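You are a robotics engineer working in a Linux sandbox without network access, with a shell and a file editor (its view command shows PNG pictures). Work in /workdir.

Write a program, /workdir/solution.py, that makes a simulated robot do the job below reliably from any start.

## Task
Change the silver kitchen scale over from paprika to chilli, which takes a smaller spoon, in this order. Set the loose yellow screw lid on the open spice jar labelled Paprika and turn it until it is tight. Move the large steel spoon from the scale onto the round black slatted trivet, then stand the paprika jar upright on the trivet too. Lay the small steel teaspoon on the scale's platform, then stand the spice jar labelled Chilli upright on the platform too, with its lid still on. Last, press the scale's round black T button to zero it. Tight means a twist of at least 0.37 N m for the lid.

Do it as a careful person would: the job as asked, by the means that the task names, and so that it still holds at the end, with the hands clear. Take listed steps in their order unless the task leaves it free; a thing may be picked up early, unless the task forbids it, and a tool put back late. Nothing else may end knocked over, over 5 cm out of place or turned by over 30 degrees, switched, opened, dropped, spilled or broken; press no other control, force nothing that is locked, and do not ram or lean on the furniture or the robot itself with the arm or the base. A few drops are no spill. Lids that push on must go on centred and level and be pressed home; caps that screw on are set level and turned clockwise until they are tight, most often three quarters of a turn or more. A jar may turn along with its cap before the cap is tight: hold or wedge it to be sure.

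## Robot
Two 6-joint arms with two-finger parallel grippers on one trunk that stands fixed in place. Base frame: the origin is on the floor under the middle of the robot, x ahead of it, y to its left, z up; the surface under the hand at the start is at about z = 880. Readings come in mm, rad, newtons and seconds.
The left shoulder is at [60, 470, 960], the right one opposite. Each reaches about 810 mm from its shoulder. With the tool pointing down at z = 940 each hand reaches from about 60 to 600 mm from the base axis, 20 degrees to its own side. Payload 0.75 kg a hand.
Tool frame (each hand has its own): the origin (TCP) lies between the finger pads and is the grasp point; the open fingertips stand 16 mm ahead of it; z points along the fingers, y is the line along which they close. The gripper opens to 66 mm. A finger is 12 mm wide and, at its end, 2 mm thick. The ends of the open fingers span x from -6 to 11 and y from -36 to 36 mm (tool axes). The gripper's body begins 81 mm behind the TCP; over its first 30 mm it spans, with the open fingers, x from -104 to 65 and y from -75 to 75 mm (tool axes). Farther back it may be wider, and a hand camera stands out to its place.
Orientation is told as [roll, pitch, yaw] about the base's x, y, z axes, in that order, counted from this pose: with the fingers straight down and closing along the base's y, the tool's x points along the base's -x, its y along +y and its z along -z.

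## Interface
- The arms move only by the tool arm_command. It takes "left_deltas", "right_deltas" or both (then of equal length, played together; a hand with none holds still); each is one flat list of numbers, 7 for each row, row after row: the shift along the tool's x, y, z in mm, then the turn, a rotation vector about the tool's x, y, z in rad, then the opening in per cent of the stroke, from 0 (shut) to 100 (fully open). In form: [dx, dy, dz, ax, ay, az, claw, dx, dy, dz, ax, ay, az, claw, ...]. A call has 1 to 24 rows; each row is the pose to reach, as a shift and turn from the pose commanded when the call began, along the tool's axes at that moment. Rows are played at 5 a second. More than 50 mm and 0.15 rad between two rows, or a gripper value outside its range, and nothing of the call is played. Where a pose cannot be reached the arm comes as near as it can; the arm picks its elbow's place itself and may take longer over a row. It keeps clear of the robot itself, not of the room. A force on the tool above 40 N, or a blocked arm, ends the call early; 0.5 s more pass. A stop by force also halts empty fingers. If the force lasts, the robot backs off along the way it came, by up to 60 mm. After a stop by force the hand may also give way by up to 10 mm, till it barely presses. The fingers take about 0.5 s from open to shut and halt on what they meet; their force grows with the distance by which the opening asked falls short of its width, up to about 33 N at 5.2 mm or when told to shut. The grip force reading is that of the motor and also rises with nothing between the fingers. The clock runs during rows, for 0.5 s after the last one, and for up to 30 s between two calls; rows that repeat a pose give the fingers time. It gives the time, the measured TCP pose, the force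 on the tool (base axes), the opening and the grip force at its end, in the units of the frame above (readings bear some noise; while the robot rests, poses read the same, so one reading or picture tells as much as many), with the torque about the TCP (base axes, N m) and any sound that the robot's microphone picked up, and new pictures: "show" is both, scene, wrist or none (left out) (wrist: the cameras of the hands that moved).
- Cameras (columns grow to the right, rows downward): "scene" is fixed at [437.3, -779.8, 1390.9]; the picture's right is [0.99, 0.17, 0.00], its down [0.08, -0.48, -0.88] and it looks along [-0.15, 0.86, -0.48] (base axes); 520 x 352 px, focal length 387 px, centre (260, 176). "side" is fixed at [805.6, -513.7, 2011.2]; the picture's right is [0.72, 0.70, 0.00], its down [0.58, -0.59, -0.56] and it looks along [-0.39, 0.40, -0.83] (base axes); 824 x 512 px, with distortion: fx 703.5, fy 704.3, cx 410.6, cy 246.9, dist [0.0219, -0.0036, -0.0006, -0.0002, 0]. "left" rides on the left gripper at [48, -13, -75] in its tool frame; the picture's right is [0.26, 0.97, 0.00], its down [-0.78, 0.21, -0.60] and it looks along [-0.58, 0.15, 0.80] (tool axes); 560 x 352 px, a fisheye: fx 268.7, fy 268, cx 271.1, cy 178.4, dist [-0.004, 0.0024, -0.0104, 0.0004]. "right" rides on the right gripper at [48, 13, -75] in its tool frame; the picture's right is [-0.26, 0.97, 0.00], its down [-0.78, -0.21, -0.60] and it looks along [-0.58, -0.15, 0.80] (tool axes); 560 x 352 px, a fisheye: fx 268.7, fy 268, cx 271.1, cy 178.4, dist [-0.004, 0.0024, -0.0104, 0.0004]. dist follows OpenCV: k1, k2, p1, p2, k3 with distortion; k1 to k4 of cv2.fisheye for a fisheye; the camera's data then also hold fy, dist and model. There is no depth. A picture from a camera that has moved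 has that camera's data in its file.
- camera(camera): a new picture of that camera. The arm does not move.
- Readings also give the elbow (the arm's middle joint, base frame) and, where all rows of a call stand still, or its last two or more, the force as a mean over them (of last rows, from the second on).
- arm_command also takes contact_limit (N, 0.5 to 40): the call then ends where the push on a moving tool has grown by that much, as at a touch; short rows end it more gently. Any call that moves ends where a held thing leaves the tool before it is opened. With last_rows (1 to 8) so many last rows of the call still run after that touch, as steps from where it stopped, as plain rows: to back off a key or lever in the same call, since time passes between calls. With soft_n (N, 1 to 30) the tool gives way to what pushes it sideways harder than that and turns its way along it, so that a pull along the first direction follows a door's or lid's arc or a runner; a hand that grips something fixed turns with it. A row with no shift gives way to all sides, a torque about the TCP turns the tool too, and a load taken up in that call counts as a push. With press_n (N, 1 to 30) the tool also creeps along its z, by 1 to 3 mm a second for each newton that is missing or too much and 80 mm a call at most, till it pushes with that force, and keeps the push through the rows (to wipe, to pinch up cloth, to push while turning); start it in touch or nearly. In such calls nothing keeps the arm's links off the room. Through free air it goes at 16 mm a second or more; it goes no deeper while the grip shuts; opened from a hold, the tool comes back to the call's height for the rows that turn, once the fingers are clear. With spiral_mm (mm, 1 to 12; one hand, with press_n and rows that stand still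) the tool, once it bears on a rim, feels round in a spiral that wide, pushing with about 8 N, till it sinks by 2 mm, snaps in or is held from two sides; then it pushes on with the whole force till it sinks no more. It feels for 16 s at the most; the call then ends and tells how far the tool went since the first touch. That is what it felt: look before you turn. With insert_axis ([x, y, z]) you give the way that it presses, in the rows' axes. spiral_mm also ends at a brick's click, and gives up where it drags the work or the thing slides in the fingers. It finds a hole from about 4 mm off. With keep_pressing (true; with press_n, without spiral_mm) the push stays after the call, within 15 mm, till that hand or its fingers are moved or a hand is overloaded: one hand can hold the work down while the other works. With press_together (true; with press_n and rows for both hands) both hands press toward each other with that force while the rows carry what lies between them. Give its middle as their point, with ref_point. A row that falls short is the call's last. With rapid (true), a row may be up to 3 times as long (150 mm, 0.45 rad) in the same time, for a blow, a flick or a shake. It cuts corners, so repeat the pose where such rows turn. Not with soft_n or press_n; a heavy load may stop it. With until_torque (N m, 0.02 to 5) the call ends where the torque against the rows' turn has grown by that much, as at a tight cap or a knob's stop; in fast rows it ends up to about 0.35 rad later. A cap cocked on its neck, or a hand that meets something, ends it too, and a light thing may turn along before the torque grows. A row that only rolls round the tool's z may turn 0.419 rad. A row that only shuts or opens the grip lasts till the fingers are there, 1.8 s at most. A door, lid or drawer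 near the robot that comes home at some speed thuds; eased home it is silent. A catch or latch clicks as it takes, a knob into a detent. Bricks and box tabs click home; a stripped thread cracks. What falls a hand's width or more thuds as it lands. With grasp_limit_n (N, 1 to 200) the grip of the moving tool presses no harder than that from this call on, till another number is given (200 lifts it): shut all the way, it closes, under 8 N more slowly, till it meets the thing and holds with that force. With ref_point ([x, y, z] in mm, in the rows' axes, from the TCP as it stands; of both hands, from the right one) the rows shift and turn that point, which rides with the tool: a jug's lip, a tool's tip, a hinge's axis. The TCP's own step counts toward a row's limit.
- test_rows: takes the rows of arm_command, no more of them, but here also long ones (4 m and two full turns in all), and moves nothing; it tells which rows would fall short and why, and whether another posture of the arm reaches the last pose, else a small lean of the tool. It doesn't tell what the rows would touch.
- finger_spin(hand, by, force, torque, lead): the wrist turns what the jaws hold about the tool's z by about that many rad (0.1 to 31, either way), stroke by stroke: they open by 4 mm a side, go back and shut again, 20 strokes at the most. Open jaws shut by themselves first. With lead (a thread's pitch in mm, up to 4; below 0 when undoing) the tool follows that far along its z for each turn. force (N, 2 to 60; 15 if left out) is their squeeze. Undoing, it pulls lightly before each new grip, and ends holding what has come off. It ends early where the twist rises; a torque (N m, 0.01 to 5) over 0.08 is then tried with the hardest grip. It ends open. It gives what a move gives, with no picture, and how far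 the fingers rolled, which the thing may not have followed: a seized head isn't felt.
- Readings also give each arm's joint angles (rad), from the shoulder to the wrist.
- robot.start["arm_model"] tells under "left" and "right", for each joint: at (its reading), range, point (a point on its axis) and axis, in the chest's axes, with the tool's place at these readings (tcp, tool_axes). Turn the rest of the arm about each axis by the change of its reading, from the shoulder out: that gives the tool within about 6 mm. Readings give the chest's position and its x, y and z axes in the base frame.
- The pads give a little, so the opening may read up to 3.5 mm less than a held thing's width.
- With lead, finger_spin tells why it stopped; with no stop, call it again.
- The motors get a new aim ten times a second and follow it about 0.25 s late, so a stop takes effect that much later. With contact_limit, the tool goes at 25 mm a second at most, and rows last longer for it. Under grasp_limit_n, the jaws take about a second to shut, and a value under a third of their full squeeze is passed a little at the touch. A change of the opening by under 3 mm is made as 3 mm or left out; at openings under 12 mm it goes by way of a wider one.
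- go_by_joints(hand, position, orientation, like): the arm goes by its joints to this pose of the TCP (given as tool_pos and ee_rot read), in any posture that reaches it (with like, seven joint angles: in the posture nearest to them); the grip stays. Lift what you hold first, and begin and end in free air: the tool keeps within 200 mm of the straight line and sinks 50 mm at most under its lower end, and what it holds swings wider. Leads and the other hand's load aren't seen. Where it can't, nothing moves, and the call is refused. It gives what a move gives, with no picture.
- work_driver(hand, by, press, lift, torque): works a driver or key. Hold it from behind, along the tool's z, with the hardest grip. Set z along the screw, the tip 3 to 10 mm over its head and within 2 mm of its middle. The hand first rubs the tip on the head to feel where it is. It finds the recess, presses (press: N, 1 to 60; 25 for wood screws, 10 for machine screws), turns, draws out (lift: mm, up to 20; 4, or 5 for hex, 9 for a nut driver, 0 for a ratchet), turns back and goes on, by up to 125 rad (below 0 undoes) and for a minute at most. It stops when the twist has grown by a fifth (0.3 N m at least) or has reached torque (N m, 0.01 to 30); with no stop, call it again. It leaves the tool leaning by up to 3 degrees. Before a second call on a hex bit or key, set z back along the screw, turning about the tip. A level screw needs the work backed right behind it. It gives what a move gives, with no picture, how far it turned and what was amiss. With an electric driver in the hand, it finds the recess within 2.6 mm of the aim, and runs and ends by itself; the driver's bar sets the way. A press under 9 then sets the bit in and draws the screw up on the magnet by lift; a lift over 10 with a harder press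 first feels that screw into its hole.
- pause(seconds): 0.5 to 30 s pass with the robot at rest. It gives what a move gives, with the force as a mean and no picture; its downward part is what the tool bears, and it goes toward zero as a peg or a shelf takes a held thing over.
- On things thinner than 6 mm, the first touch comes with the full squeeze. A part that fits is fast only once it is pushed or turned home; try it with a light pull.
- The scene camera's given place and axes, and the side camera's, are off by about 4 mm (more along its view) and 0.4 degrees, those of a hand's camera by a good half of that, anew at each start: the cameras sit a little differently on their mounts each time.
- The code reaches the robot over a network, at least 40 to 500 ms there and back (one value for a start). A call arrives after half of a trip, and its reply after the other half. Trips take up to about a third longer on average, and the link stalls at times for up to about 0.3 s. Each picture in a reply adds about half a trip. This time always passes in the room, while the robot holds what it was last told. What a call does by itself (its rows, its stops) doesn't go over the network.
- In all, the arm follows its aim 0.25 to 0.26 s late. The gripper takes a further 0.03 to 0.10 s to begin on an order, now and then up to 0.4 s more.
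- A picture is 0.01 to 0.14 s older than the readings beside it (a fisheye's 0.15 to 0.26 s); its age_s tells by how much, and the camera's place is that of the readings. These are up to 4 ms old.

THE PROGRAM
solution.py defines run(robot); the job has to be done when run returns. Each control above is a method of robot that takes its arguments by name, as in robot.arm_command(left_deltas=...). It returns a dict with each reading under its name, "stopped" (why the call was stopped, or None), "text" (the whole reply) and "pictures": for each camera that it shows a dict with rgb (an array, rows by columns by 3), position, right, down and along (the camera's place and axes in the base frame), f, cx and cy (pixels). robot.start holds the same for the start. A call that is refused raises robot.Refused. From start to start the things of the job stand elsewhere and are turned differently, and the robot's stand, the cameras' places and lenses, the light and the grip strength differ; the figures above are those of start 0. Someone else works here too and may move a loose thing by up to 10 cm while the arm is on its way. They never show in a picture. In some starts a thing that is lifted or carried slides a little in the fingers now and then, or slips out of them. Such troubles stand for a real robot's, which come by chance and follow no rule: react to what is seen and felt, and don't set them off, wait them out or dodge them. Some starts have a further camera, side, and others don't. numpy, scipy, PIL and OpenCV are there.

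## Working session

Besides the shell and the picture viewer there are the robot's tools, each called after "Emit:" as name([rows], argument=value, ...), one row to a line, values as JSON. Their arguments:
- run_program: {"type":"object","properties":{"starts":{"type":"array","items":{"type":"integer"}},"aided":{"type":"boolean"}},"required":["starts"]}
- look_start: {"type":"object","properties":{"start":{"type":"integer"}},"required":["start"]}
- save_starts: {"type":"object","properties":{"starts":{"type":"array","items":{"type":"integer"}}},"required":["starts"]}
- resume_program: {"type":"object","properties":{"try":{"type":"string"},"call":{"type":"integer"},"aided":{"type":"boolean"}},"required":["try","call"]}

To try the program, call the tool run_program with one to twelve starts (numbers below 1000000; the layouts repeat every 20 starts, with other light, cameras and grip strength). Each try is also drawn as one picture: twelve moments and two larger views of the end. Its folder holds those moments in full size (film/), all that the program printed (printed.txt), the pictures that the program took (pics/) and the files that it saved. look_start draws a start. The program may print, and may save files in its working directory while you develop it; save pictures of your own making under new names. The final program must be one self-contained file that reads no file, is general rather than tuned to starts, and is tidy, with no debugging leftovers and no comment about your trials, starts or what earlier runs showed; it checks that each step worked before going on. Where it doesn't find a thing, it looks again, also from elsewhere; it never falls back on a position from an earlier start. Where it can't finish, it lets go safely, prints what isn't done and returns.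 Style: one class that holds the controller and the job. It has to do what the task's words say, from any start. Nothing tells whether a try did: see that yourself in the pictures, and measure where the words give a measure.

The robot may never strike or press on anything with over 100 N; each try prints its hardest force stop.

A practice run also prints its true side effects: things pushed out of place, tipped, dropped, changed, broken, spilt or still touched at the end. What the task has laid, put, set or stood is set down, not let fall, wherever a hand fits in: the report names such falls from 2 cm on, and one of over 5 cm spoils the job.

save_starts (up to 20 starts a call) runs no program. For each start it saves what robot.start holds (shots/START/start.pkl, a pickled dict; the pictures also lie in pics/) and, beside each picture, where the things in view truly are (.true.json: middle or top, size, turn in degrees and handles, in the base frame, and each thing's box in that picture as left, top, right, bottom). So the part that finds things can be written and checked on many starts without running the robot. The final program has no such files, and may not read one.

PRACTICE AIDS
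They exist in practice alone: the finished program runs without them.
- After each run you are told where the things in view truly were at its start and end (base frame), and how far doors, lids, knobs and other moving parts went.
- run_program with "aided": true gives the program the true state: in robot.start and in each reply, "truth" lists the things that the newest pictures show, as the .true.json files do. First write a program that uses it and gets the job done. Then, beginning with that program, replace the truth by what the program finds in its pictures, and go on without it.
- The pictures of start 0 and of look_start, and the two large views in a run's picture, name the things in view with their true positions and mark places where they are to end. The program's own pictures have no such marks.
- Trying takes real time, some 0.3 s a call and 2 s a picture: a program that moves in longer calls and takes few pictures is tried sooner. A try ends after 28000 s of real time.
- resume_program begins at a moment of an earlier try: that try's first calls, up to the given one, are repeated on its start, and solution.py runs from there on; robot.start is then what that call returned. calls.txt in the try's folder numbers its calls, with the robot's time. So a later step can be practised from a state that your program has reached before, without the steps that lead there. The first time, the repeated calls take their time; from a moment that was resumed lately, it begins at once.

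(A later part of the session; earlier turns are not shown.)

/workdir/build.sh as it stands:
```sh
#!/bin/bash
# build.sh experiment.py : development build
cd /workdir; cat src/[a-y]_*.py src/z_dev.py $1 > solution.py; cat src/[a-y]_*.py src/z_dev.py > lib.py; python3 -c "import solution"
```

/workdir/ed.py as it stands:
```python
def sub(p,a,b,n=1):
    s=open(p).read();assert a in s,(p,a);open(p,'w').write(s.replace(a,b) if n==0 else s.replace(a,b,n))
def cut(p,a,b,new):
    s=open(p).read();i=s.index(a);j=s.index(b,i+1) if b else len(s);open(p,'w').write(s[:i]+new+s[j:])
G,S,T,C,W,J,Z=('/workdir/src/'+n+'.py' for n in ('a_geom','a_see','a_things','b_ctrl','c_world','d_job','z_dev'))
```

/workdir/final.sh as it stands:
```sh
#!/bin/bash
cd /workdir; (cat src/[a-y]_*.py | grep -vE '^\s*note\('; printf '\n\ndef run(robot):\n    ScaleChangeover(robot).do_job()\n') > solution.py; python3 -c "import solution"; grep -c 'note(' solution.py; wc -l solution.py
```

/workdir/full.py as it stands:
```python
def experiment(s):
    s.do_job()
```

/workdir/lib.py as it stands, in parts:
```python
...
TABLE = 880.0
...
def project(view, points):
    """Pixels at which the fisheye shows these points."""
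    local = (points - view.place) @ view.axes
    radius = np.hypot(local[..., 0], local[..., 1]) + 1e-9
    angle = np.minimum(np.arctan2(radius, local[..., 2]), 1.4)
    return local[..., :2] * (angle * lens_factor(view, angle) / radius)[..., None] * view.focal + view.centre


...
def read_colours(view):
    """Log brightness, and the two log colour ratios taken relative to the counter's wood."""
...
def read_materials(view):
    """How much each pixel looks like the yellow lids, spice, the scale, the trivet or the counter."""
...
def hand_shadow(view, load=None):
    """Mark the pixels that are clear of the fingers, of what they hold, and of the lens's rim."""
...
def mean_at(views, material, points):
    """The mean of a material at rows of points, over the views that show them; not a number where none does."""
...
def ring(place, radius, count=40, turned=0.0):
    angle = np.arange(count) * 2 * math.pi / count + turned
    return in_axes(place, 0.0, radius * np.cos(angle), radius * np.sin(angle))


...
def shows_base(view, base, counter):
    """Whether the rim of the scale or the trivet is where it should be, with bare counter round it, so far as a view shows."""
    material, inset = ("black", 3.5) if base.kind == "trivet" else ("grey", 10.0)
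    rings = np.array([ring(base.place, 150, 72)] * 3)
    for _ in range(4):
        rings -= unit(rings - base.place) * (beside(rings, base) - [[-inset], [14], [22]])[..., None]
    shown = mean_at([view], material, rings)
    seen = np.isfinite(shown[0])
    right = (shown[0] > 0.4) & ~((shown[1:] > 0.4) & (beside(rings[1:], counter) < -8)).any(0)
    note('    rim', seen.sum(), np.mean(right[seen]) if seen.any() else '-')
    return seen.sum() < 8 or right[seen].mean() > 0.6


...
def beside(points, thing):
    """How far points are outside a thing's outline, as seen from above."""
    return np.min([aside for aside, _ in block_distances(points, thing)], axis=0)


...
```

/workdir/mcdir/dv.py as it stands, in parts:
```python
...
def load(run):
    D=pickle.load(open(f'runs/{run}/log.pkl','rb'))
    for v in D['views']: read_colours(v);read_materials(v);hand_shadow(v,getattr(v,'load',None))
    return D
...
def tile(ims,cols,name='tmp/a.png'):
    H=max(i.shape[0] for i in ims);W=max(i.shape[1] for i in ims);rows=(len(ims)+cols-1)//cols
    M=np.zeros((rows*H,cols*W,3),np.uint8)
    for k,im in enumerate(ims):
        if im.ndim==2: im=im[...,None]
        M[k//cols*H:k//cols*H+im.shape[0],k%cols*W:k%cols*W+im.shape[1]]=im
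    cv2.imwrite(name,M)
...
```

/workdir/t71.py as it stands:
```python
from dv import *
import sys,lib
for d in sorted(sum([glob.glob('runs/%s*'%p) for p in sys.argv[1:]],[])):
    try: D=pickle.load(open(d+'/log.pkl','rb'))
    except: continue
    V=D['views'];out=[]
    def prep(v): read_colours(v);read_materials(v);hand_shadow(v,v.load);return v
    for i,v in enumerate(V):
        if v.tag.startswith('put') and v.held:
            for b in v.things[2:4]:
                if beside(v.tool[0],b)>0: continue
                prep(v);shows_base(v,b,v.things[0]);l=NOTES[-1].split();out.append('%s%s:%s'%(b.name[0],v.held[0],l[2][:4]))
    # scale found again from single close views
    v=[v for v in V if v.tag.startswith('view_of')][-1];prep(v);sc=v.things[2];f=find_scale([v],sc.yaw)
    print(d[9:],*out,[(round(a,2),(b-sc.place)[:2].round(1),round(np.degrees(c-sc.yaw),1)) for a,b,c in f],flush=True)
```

Emit:
run_program(starts=[707,703,712,716])

```text
start 707: the program ran to its end; ended at 721 s after 430 calls; force stops 0; side effects: none; picture: runs/042_start707/film.png
truly, at the start (base frame, mm): spice jar middle [379.0, 209.0, 948.0], turned 153.0 degrees; spoon middle [408.0, 277.0, 907.0], turned -1.0 degrees; trivet middle [326.0, -109.0, 889.0], turned -5.0 degrees; teaspoon middle [230.0, 260.0, 887.0], turned -87.0 degrees; kitchen scale pan top [438.0, 250.0, 898.0], turned -90.0 degrees; spice jar middle [407.0, 67.0, 930.0], turned 10.0 degrees; kitchen scale tare button middle [334.0, 195.0, 899.0], slid to -0.0 (shut 0.0, open 2.0); kitchen scale middle [420.0, 250.0, 889.0], turned -90.0 degrees; lid middle [280.0, 120.0, 889.0], turned -90.0 degrees; lid middle [407.0, 67.0, 974.0], turned 10.0 degrees; beef short rib middle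 [456.0, -667.0, 907.0], turned 10.0 degrees; steel stone dish middle [555.0, 490.0, 895.0], turned -90.0 degrees; beef short rib middle [470.0, -750.0, 907.0], turned 12.0 degrees; white enamel dish middle [470.0, -750.0, 902.0], turned -78.0 degrees; lime middle [664.0, -421.0, 925.0], turned -90.0 degrees; parsley bunch middle [700.0, -641.0, 1077.0], turned -90.0 degrees
truly, at the end (base frame, mm): spice jar middle [303.0, -97.0, 948.0], turned 122.0 degrees; spoon middle [344.0, -108.0, 907.0], turned 90.0 degrees; trivet middle [326.0, -109.0, 889.0], turned -5.0 degrees; teaspoon middle [449.0, 262.0, 905.0], turned -42.0 degrees; kitchen scale pan top [438.0, 250.0, 898.0], turned -90.0 degrees; spice jar middle [419.0, 229.0, 948.0], turned 24.0 degrees; kitchen scale tare button middle [334.0, 195.0, 899.0], slid to -0.0 (shut 0.0, open 2.0); lid middle [419.0, 229.0, 992.0], turned 24.0 degrees; kitchen scale middle [420.0, 250.0, 889.0], turned -90.0 degrees; lid middle [303.0, -97.0, 993.0], turned 21.0 degrees; steel stone dish middle [555.0, 490.0, 895.0], turned -90.0 degrees; beef short rib middle [456.0, -667.0, 907.0], turned 10.0 degrees; lime middle [650.0, -344.0, 924.0], turned -87.0 degrees; lime middle [664.0, -421.0, 925.0], turned -90.0 degrees
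truly, parts that move: kitchen scale tare button slides from 0 (shut) to 2 (open) mm: -0 at the start, -0 to 2 on the way, -0 at the end
staged large spoon [ 59. -12.   0.]
setback: things had to be put back on the trivet
staged teaspoon [26. 52.  0.]
setback: things had to be put back on the scale
the job is done

start 703: the program ran to its end; ended at 692 s after 456 calls; force stops 0; side effects: none; picture: runs/042_start703/film.png
truly, at the start (base frame, mm): spice jar middle [430.0, 143.0, 948.0], turned -59.0 degrees; spoon middle [408.0, 248.0, 907.0], turned 9.0 degrees; trivet middle [303.0, -264.0, 889.0], turned 106.0 degrees; teaspoon middle [241.0, 238.0, 887.0], turned 130.0 degrees; kitchen scale pan top [438.0, 200.0, 898.0], turned -90.0 degrees; spice jar middle [258.0, -35.0, 930.0], turned -79.0 degrees; kitchen scale tare button middle [334.0, 145.0, 899.0], slid to -0.0 (shut 0.0, open 2.0); lid middle [258.0, -35.0, 974.0], turned -79.0 degrees; kitchen scale middle [420.0, 200.0, 889.0], turned -90.0 degrees; lid middle [280.0, 70.0, 889.0], turned -90.0 degrees; steel stone dish middle [555.0, 440.0, 895.0], turned -90.0 degrees
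truly, at the end (base frame, mm): spice jar middle [287.0, -243.0, 948.0], turned -101.0 degrees; spoon middle [314.0, -280.0, 907.0], turned 17.0 degrees; trivet middle [303.0, -264.0, 889.0], turned 106.0 degrees; teaspoon middle [446.0, 216.0, 905.0], turned 135.0 degrees; kitchen scale pan top [438.0, 200.0, 898.0], turned -90.0 degrees; spice jar middle [421.0, 184.0, 948.0], turned -49.0 degrees; kitchen scale tare button middle [334.0, 145.0, 899.0], slid to -0.0 (shut 0.0, open 2.0); lid middle [287.0, -243.0, 993.0], turned -17.0 degrees; lid middle [421.0, 184.0, 992.0], turned -49.0 degrees; kitchen scale middle [420.0, 200.0, 889.0], turned -90.0 degrees; steel stone dish middle [555.0, 440.0, 895.0], turned -90.0 degrees; lime middle [650.0, -395.0, 924.0], turned -87.0 degrees; beef short rib middle [456.0, -717.0, 907.0], turned 10.0 degrees; lime middle [664.0, -471.0, 925.0], turned -90.0 degrees
truly, parts that move: kitchen scale tare button slides from 0 (shut) to 2 (open) mm: -0 at the start, -0 to 2 on the way, -0 at the end
staged large spoon [ 26. -53.   0.]
setback: things had to be put back on the trivet
staged teaspoon [36. 70.  0.]
setback: things had to be put back on the scale
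the job is done

start 712: the program ran to its end; ended at 767 s after 437 calls; force stops 0; side effects: none; picture: runs/042_start712/film.png
truly, at the start (base frame, mm): spice jar middle [422.0, 176.0, 948.0], turned -49.0 degrees; spoon middle [430.0, 250.0, 907.0], turned 0.0 degrees; trivet middle [400.0, -220.0, 889.0], turned -90.0 degrees; teaspoon middle [240.0, 188.0, 887.0], turned -111.0 degrees; kitchen scale pan top [438.0, 200.0, 898.0], turned -90.0 degrees; spice jar middle [271.0, -54.0, 930.0], turned 18.0 degrees; kitchen scale tare button middle [334.0, 145.0, 899.0], slid to -0.0 (shut 0.0, open 2.0); lid middle [271.0, -54.0, 974.0], turned 18.0 degrees; kitchen scale middle [420.0, 200.0, 889.0], turned -90.0 degrees; lid middle [280.0, 70.0, 889.0], turned -90.0 degrees; steel stone dish middle [555.0, 440.0, 895.0], turned -90.0 degrees; pitted cherry middle [664.0, 7.0, 916.0], turned 8.0 degrees; pitted cherry middle [670.0, -16.0, 916.0], turned 37.0 degrees; pitted cherry middle [665.0, 34.0, 916.0], turned 70.0 degrees; pitted cherry middle [682.0, 56.0, 916.0], turned -13.0 degrees; pitted cherry middle [687.0, 30.0, 916.0], turned -64.0 degrees
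truly, at the end (base frame, mm): spice jar middle [389.0, -194.0, 948.0], turned -87.0 degrees; spoon middle [403.0, -239.0, 907.0], turned 2.0 degrees; trivet middle [400.0, -220.0, 889.0], turned -90.0 degrees; teaspoon middle [452.0, 208.0, 905.0], turned -48.0 degrees; kitchen scale pan top [438.0, 200.0, 898.0], turned -90.0 degrees; spice jar middle [423.0, 180.0, 948.0], turned 48.0 degrees; kitchen scale tare button middle [334.0, 145.0, 899.0], slid to -0.0 (shut 0.0, open 2.0); lid middle [389.0, -194.0, 993.0], turned 56.0 degrees; lid middle [423.0, 180.0, 992.0], turned 48.0 degrees; kitchen scale middle [420.0, 200.0, 889.0], turned -90.0 degrees; steel stone dish middle [555.0, 440.0, 895.0], turned -90.0 degrees; lime middle [650.0, -395.0, 924.0], turned -87.0 degrees; lime middle [664.0, -471.0, 925.0], turned -90.0 degrees; lime middle [683.0, -342.0, 925.0], turned -92.0 degrees; beef short rib middle [456.0, -717.0, 907.0], turned 10.0 degrees
truly, parts that move: kitchen scale tare button slides from 0 (shut) to 2 (open) mm: -0 at the start, -0 to 2 on the way, -0 at the end
staged large spoon [ 11. -57.   0.]
setback: things had to be put back on the trivet
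staged teaspoon [29. 58.  0.]
setback: things had to be put back on the scale
the job is done

start 716: the program ran to its end; ended at 693 s after 431 calls; force stops 0; side effects: none; picture: runs/042_start716/film.png
truly, at the start (base frame, mm): spice jar middle [444.0, 124.0, 948.0], turned 144.0 degrees; spoon middle [430.0, 200.0, 907.0], turned 0.0 degrees; trivet middle [355.0, -281.0, 889.0], turned 2.0 degrees; teaspoon middle [229.0, 181.0, 887.0], turned 85.0 degrees; kitchen scale pan top [438.0, 150.0, 898.0], turned -90.0 degrees; spice jar middle [239.0, -110.0, 930.0], turned 53.0 degrees; kitchen scale tare button middle [334.0, 95.0, 899.0], slid to -0.0 (shut 0.0, open 2.0); lid middle [239.0, -110.0, 974.0], turned 53.0 degrees; lid middle [280.0, 20.0, 889.0], turned -90.0 degrees; stove knob middle [522.0, 843.0, 933.0], turned to 0.0 degrees (shut 0.0, open 165.0); kitchen scale middle [420.0, 150.0, 889.0], turned -90.0 degrees; green table stove middle [670.0, 725.0, 931.0], turned -90.0 degrees; pitted cherry middle [664.0, -43.0, 916.0], turned 9.0 degrees; cartridge bay lid middle [694.0, 842.0, 969.0], turned to -0.0 degrees (shut 0.0, open 115.0); pitted cherry middle [665.0, -15.0, 916.0], turned 70.0 degrees; pitted cherry middle [670.0, -66.0, 916.0], turned 37.0 degrees
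truly, at the end (base frame, mm): spice jar middle [331.0, -292.0, 948.0], turned 85.0 degrees; spoon middle [370.0, -278.0, 907.0], turned 97.0 degrees; trivet middle [355.0, -281.0, 889.0], turned 2.0 degrees; teaspoon middle [446.0, 164.0, 905.0], turned 135.0 degrees; kitchen scale pan top [438.0, 150.0, 898.0], turned -90.0 degrees; spice jar middle [419.0, 135.0, 948.0], turned 83.0 degrees; kitchen scale tare button middle [334.0, 95.0, 899.0], slid to -0.0 (shut 0.0, open 2.0); lid middle [331.0, -292.0, 993.0], turned -29.0 degrees; lid middle [419.0, 135.0, 992.0], turned 83.0 degrees; kitchen scale middle [420.0, 150.0, 889.0], turned -90.0 degrees; cherry stone middle [544.0, 375.0, 887.0], turned 4.0 degrees; cherry stone middle [544.0, 386.0, 887.0], turned -43.0 degrees; cherry stone middle [543.0, 398.0, 887.0], turned -90.0 degrees; steel stone dish middle [555.0, 390.0, 895.0], turned -90.0 degrees; cherry stone middle [554.0, 368.0, 887.0], turned -168.0 degrees; cherry stone middle [554.0, 381.0, 887.0], turned 145.0 degrees
truly, parts that move: kitchen scale tare button slides from 0 (shut) to 2 (open) mm: -0 at the start, -0 to 2 on the way, -0 at the end; stove knob turns from 0 (shut) to 165 (open) degrees: 0 at the start, 0 to 0 on the way, 0 at the end; cartridge bay lid turns from 0 (shut) to 115 (open) degrees: -0 at the start, -0 to -0 on the way, -0 at the end
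staged large spoon [59. -0.  0.]
setback: things had to be put back on the trivet
staged teaspoon [ 34.  77. -18.]
setback: things had to be put back on the scale
the job is done
```

```bash
cd /workdir && python3 rep.py 042 | grep -v handle | cut -c1-330; for d in runs/042*; do echo $d; awk '/DONE stand the paprika/{f=1} /DONE see that both/{f=0} /DONE stand the chilli/{f=1} f' $d/notes.txt | grep -E "see (large|tea)|AGAIN|SETB|DONE" | sed -E "s/^ *see (.)[a-z ]* (\[[0-9, ]*\]) \[?'?([0-9.]*).*/\1\2\3/; s/DONE.*/|/; s/SETBACK.*/SB/; s/ *!! AGAIN.*/AG/" | tr '\n' ' '; echo; done
```

```text
== 042_start703
     !! AGAIN large spoon
   SETBACK things had to be put back on the trivet
     !! AGAIN teaspoon
   SETBACK things had to be put back on the scale
   seat tries 1 strokes [('260.0', '0.43'), ('295.0', '0.65')] rim ['0.9', '0.88', '0.96', '1.0', '1.0', '1.0', '0.92', '1.0'] weak [('trivet', '[33]', ']'), ('teaspoon', '[73]', ']'), ('teaspoon', '[74]', '1.18')]
== 042_start707
     !! AGAIN large spoon
   SETBACK things had to be put back on the trivet
     !! AGAIN teaspoon
   SETBACK things had to be put back on the scale
   seat tries 2 strokes [('265.0', '0.67')] rim ['0.7', '0.88', '0.80', '1.0', '1.0', '0.91', '1.0', '1.0'] weak [('large sp', '[43]', ']')]
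== 042_start712
     !! AGAIN large spoon
   SETBACK things had to be put back on the trivet
     !! AGAIN teaspoon
   SETBACK things had to be put back on the scale
   seat tries 1 strokes [('260.0', '0.59'), ('280.0', '0.64')] rim ['1.0', '0.91', '1.0', '1.0', '0.94', '0.96', '1.0', '1.0'] weak [('teaspoon', '[73]', '1.05'), ('teaspoon', '[91]', '1.20')]
== 042_start716
     !! AGAIN large spoon
   SETBACK things had to be put back on the trivet
     !! AGAIN teaspoon
   SETBACK things had to be put back on the scale
   seat tries 1 strokes [('265.0', '0.74')] rim ['1.0', '0.88', '1.0', '1.0', '1.0', '1.0', '0.95', '1.0'] weak [('trivet', '[33]', ']'), ('large sp', '[40]', '1.01'), ('large sp', '[42]', '1.24'), ('teaspoon', '[73]', '1.13'), ('teaspoon', '[74]', '1.07'), ('teaspoon', '[72, 73, 74]', '1.27')]
runs/042_start703
| l[40]2.01 l[41]1.92 l[42]1.85 AG l[40, 41, 42]1.91 l[49]2.71 l[52]2.56 SB l[59]2.33 | l[71]2.56 | t[72]1.73 t[73] t[74]1.18 AG t[72, 73, 74]1.37 t[81]1.89 t[84]3.01 SB t[91]2.61 t[94]2.57 | 
runs/042_start707
| l[41]1.34 l[42]1.95 l[43] AG l[41, 42, 43]1.70 l[50]2.25 l[53]2.33 SB l[60]1.97 | l[72]1.34 | t[73]2.04 t[74]1.64 t[75]2.11 AG t[73, 74, 75]2.03 t[82]2.42 t[85]2.67 SB t[92]2.10 t[95]2.15 | 
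runs/042_start712
| l[40]2.31 l[41]2.16 l[42]2.05 AG l[40, 41, 42]2.18 l[49]2.93 l[52]2.99 SB l[59]2.73 | l[71]2.79 | t[72]1.66 t[73]1.05 t[74]2.19 AG t[72, 73, 74]1.97 t[81]2.54 t[84]2.92 SB t[91]1.20 t[94]1.42 | 
runs/042_start716
| l[40]1.01 l[41]1.44 l[42]1.24 AG l[40, 41, 42]1.39 l[49]2.07 l[52]2.09 SB l[59]2.27 | l[71]2.08 | t[72]1.47 t[73]1.13 t[74]1.07 AG t[72, 73, 74]1.27 t[81]1.87 t[84]2.96 SB t[91]2.08 t[94]2.54 | 
```

```bash
cd /workdir && cat > t73.py <<'E'
from dv import *
ims=[]
for run in ('042_start707','040_start678'):
    D=pickle.load(open(f'runs/{run}/log.pkl','rb'))
    v=[v for v in D['views'] if v.tag.startswith('put') and v.held=='large spoon' and beside(v.tool[0],v.things[3])<0][0]
    read_colours(v);read_materials(v);hand_shadow(v,v.load);b=v.things[3]
    rings=np.array([ring(b.place,90+o,72) for o in(-3.5,14,22)]);sh=mean_at([v],'black',rings)
    im=v.rgb[:,:,::-1].copy()
    for P,S_ in zip(project(v,rings),sh):
        for p,s_ in zip(P,S_):
            if np.isfinite(s_): cv2.circle(im,tuple(p.round().astype(int)),2,(0,255,0) if s_>0.4 else (255,0,0),-1)
    ims+=[im,(v.black*v.clear*255).astype(np.uint8)]
tile(ims,2)
E
python3 t73.py
```

```text
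(no output)
```

View /workdir/tmp/a.png

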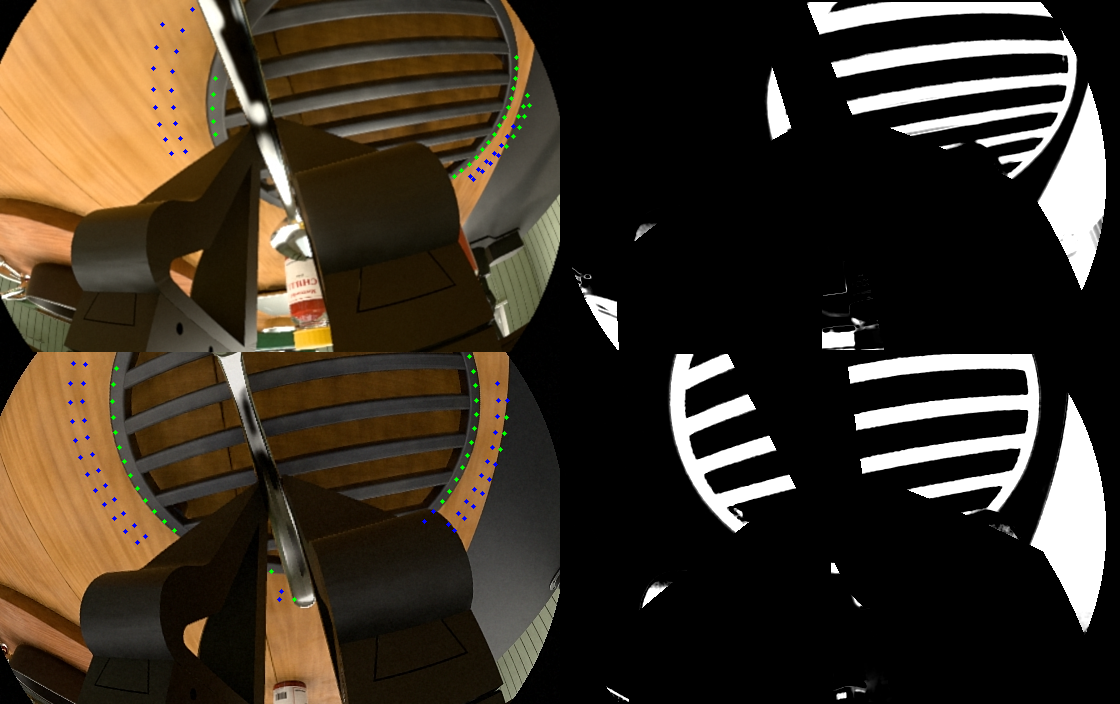

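```bash
cd /workdir && python3 - <<'E'
from ed import *
sub(S,'''    right = (shown[0] > 0.4) & ~((shown[1:] > 0.4) & (beside(rings[1:], counter) < -8)).any(0)
''','''    behind = view.place + (rings[1:] - view.place) * (view.place[2] - TABLE) / (view.place[2] - base.place[2])
    right = (shown[0] > 0.4) & ~((shown[1:] > 0.4) & (beside(behind, counter) < -8)).any(0)
''')
s=open('t71.py').read()
s=s[:s.index('    # scale found')]+"    print(d[9:],*out,end=' | ',flush=True)\n"
s=s.replace("'%s%s:%s'%(b.name[0],v.held[0],l[2][:4])","l[2][:4]").replace("print(d[9:],*out","print(d[-3:],min(out,default=0)")
open('t71.py','w').write(s)
E
./build.sh full.py; python3 t71.py 034 040 042; echo; cat runs/041_start700/printed.txt | cut -c1-100; python3 - <<'E'
import cv2,glob,numpy as np
f=sorted(glob.glob('/workdir/runs/041_start700/pics/*_left.png'))[-22:-6]
ims=[cv2.resize(cv2.imread(x),(300,188),interpolation=cv2.INTER_AREA) for x in f]
for im,x in zip(ims,f): cv2.putText(im,x.split('/')[-1][:-4],(4,14),0,0.5,(255,255,255),1)
cv2.imwrite('/workdir/tmp/a.png',np.vstack([np.hstack(ims[i:i+4]) for i in range(0,16,4)]))
E
```

```text
505 0.9 | 508 0.96 | 512 0.92 | 513 0.91 | 514 0.88 | 515 0.95 | 516 0.83 | 517 0.95 | 518 0 | 519 0.88 | 518 0.92 | 603 0.96 | 628 0.93 | 641 0.88 | 644 0.81 | 654 0.96 | 664 0.87 | 670 0.87 | 678 0.82 | 687 0.95 | 692 0.87 | 696 0.8 | 703 0.84 | 707 0.74 | 712 0.88 | 716 0.89 | 
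setback: the left arm stopped short: stopped in row 9 (left hand): the held thing left the tool; the
setback: no hand has room to move the teaspoon
setback: no hand has room to move the teaspoon
the job is done
```

View /workdir/tmp/a.png

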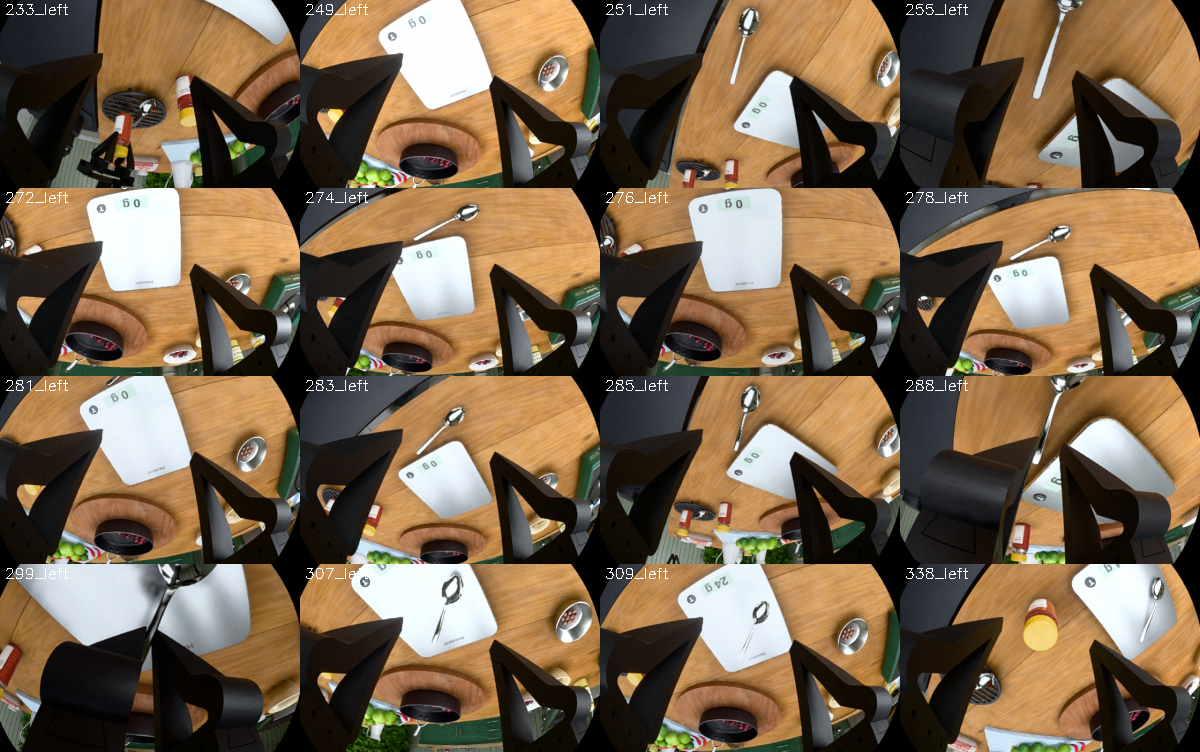

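```bash
cd /workdir && ./final.sh && awk 'length>130' solution.py | wc -l && cp solution.py old/final_043.py && rm -rf old/src_043 && cp -r src old/src_043
```

```text
0
1979 solution.py
0
```

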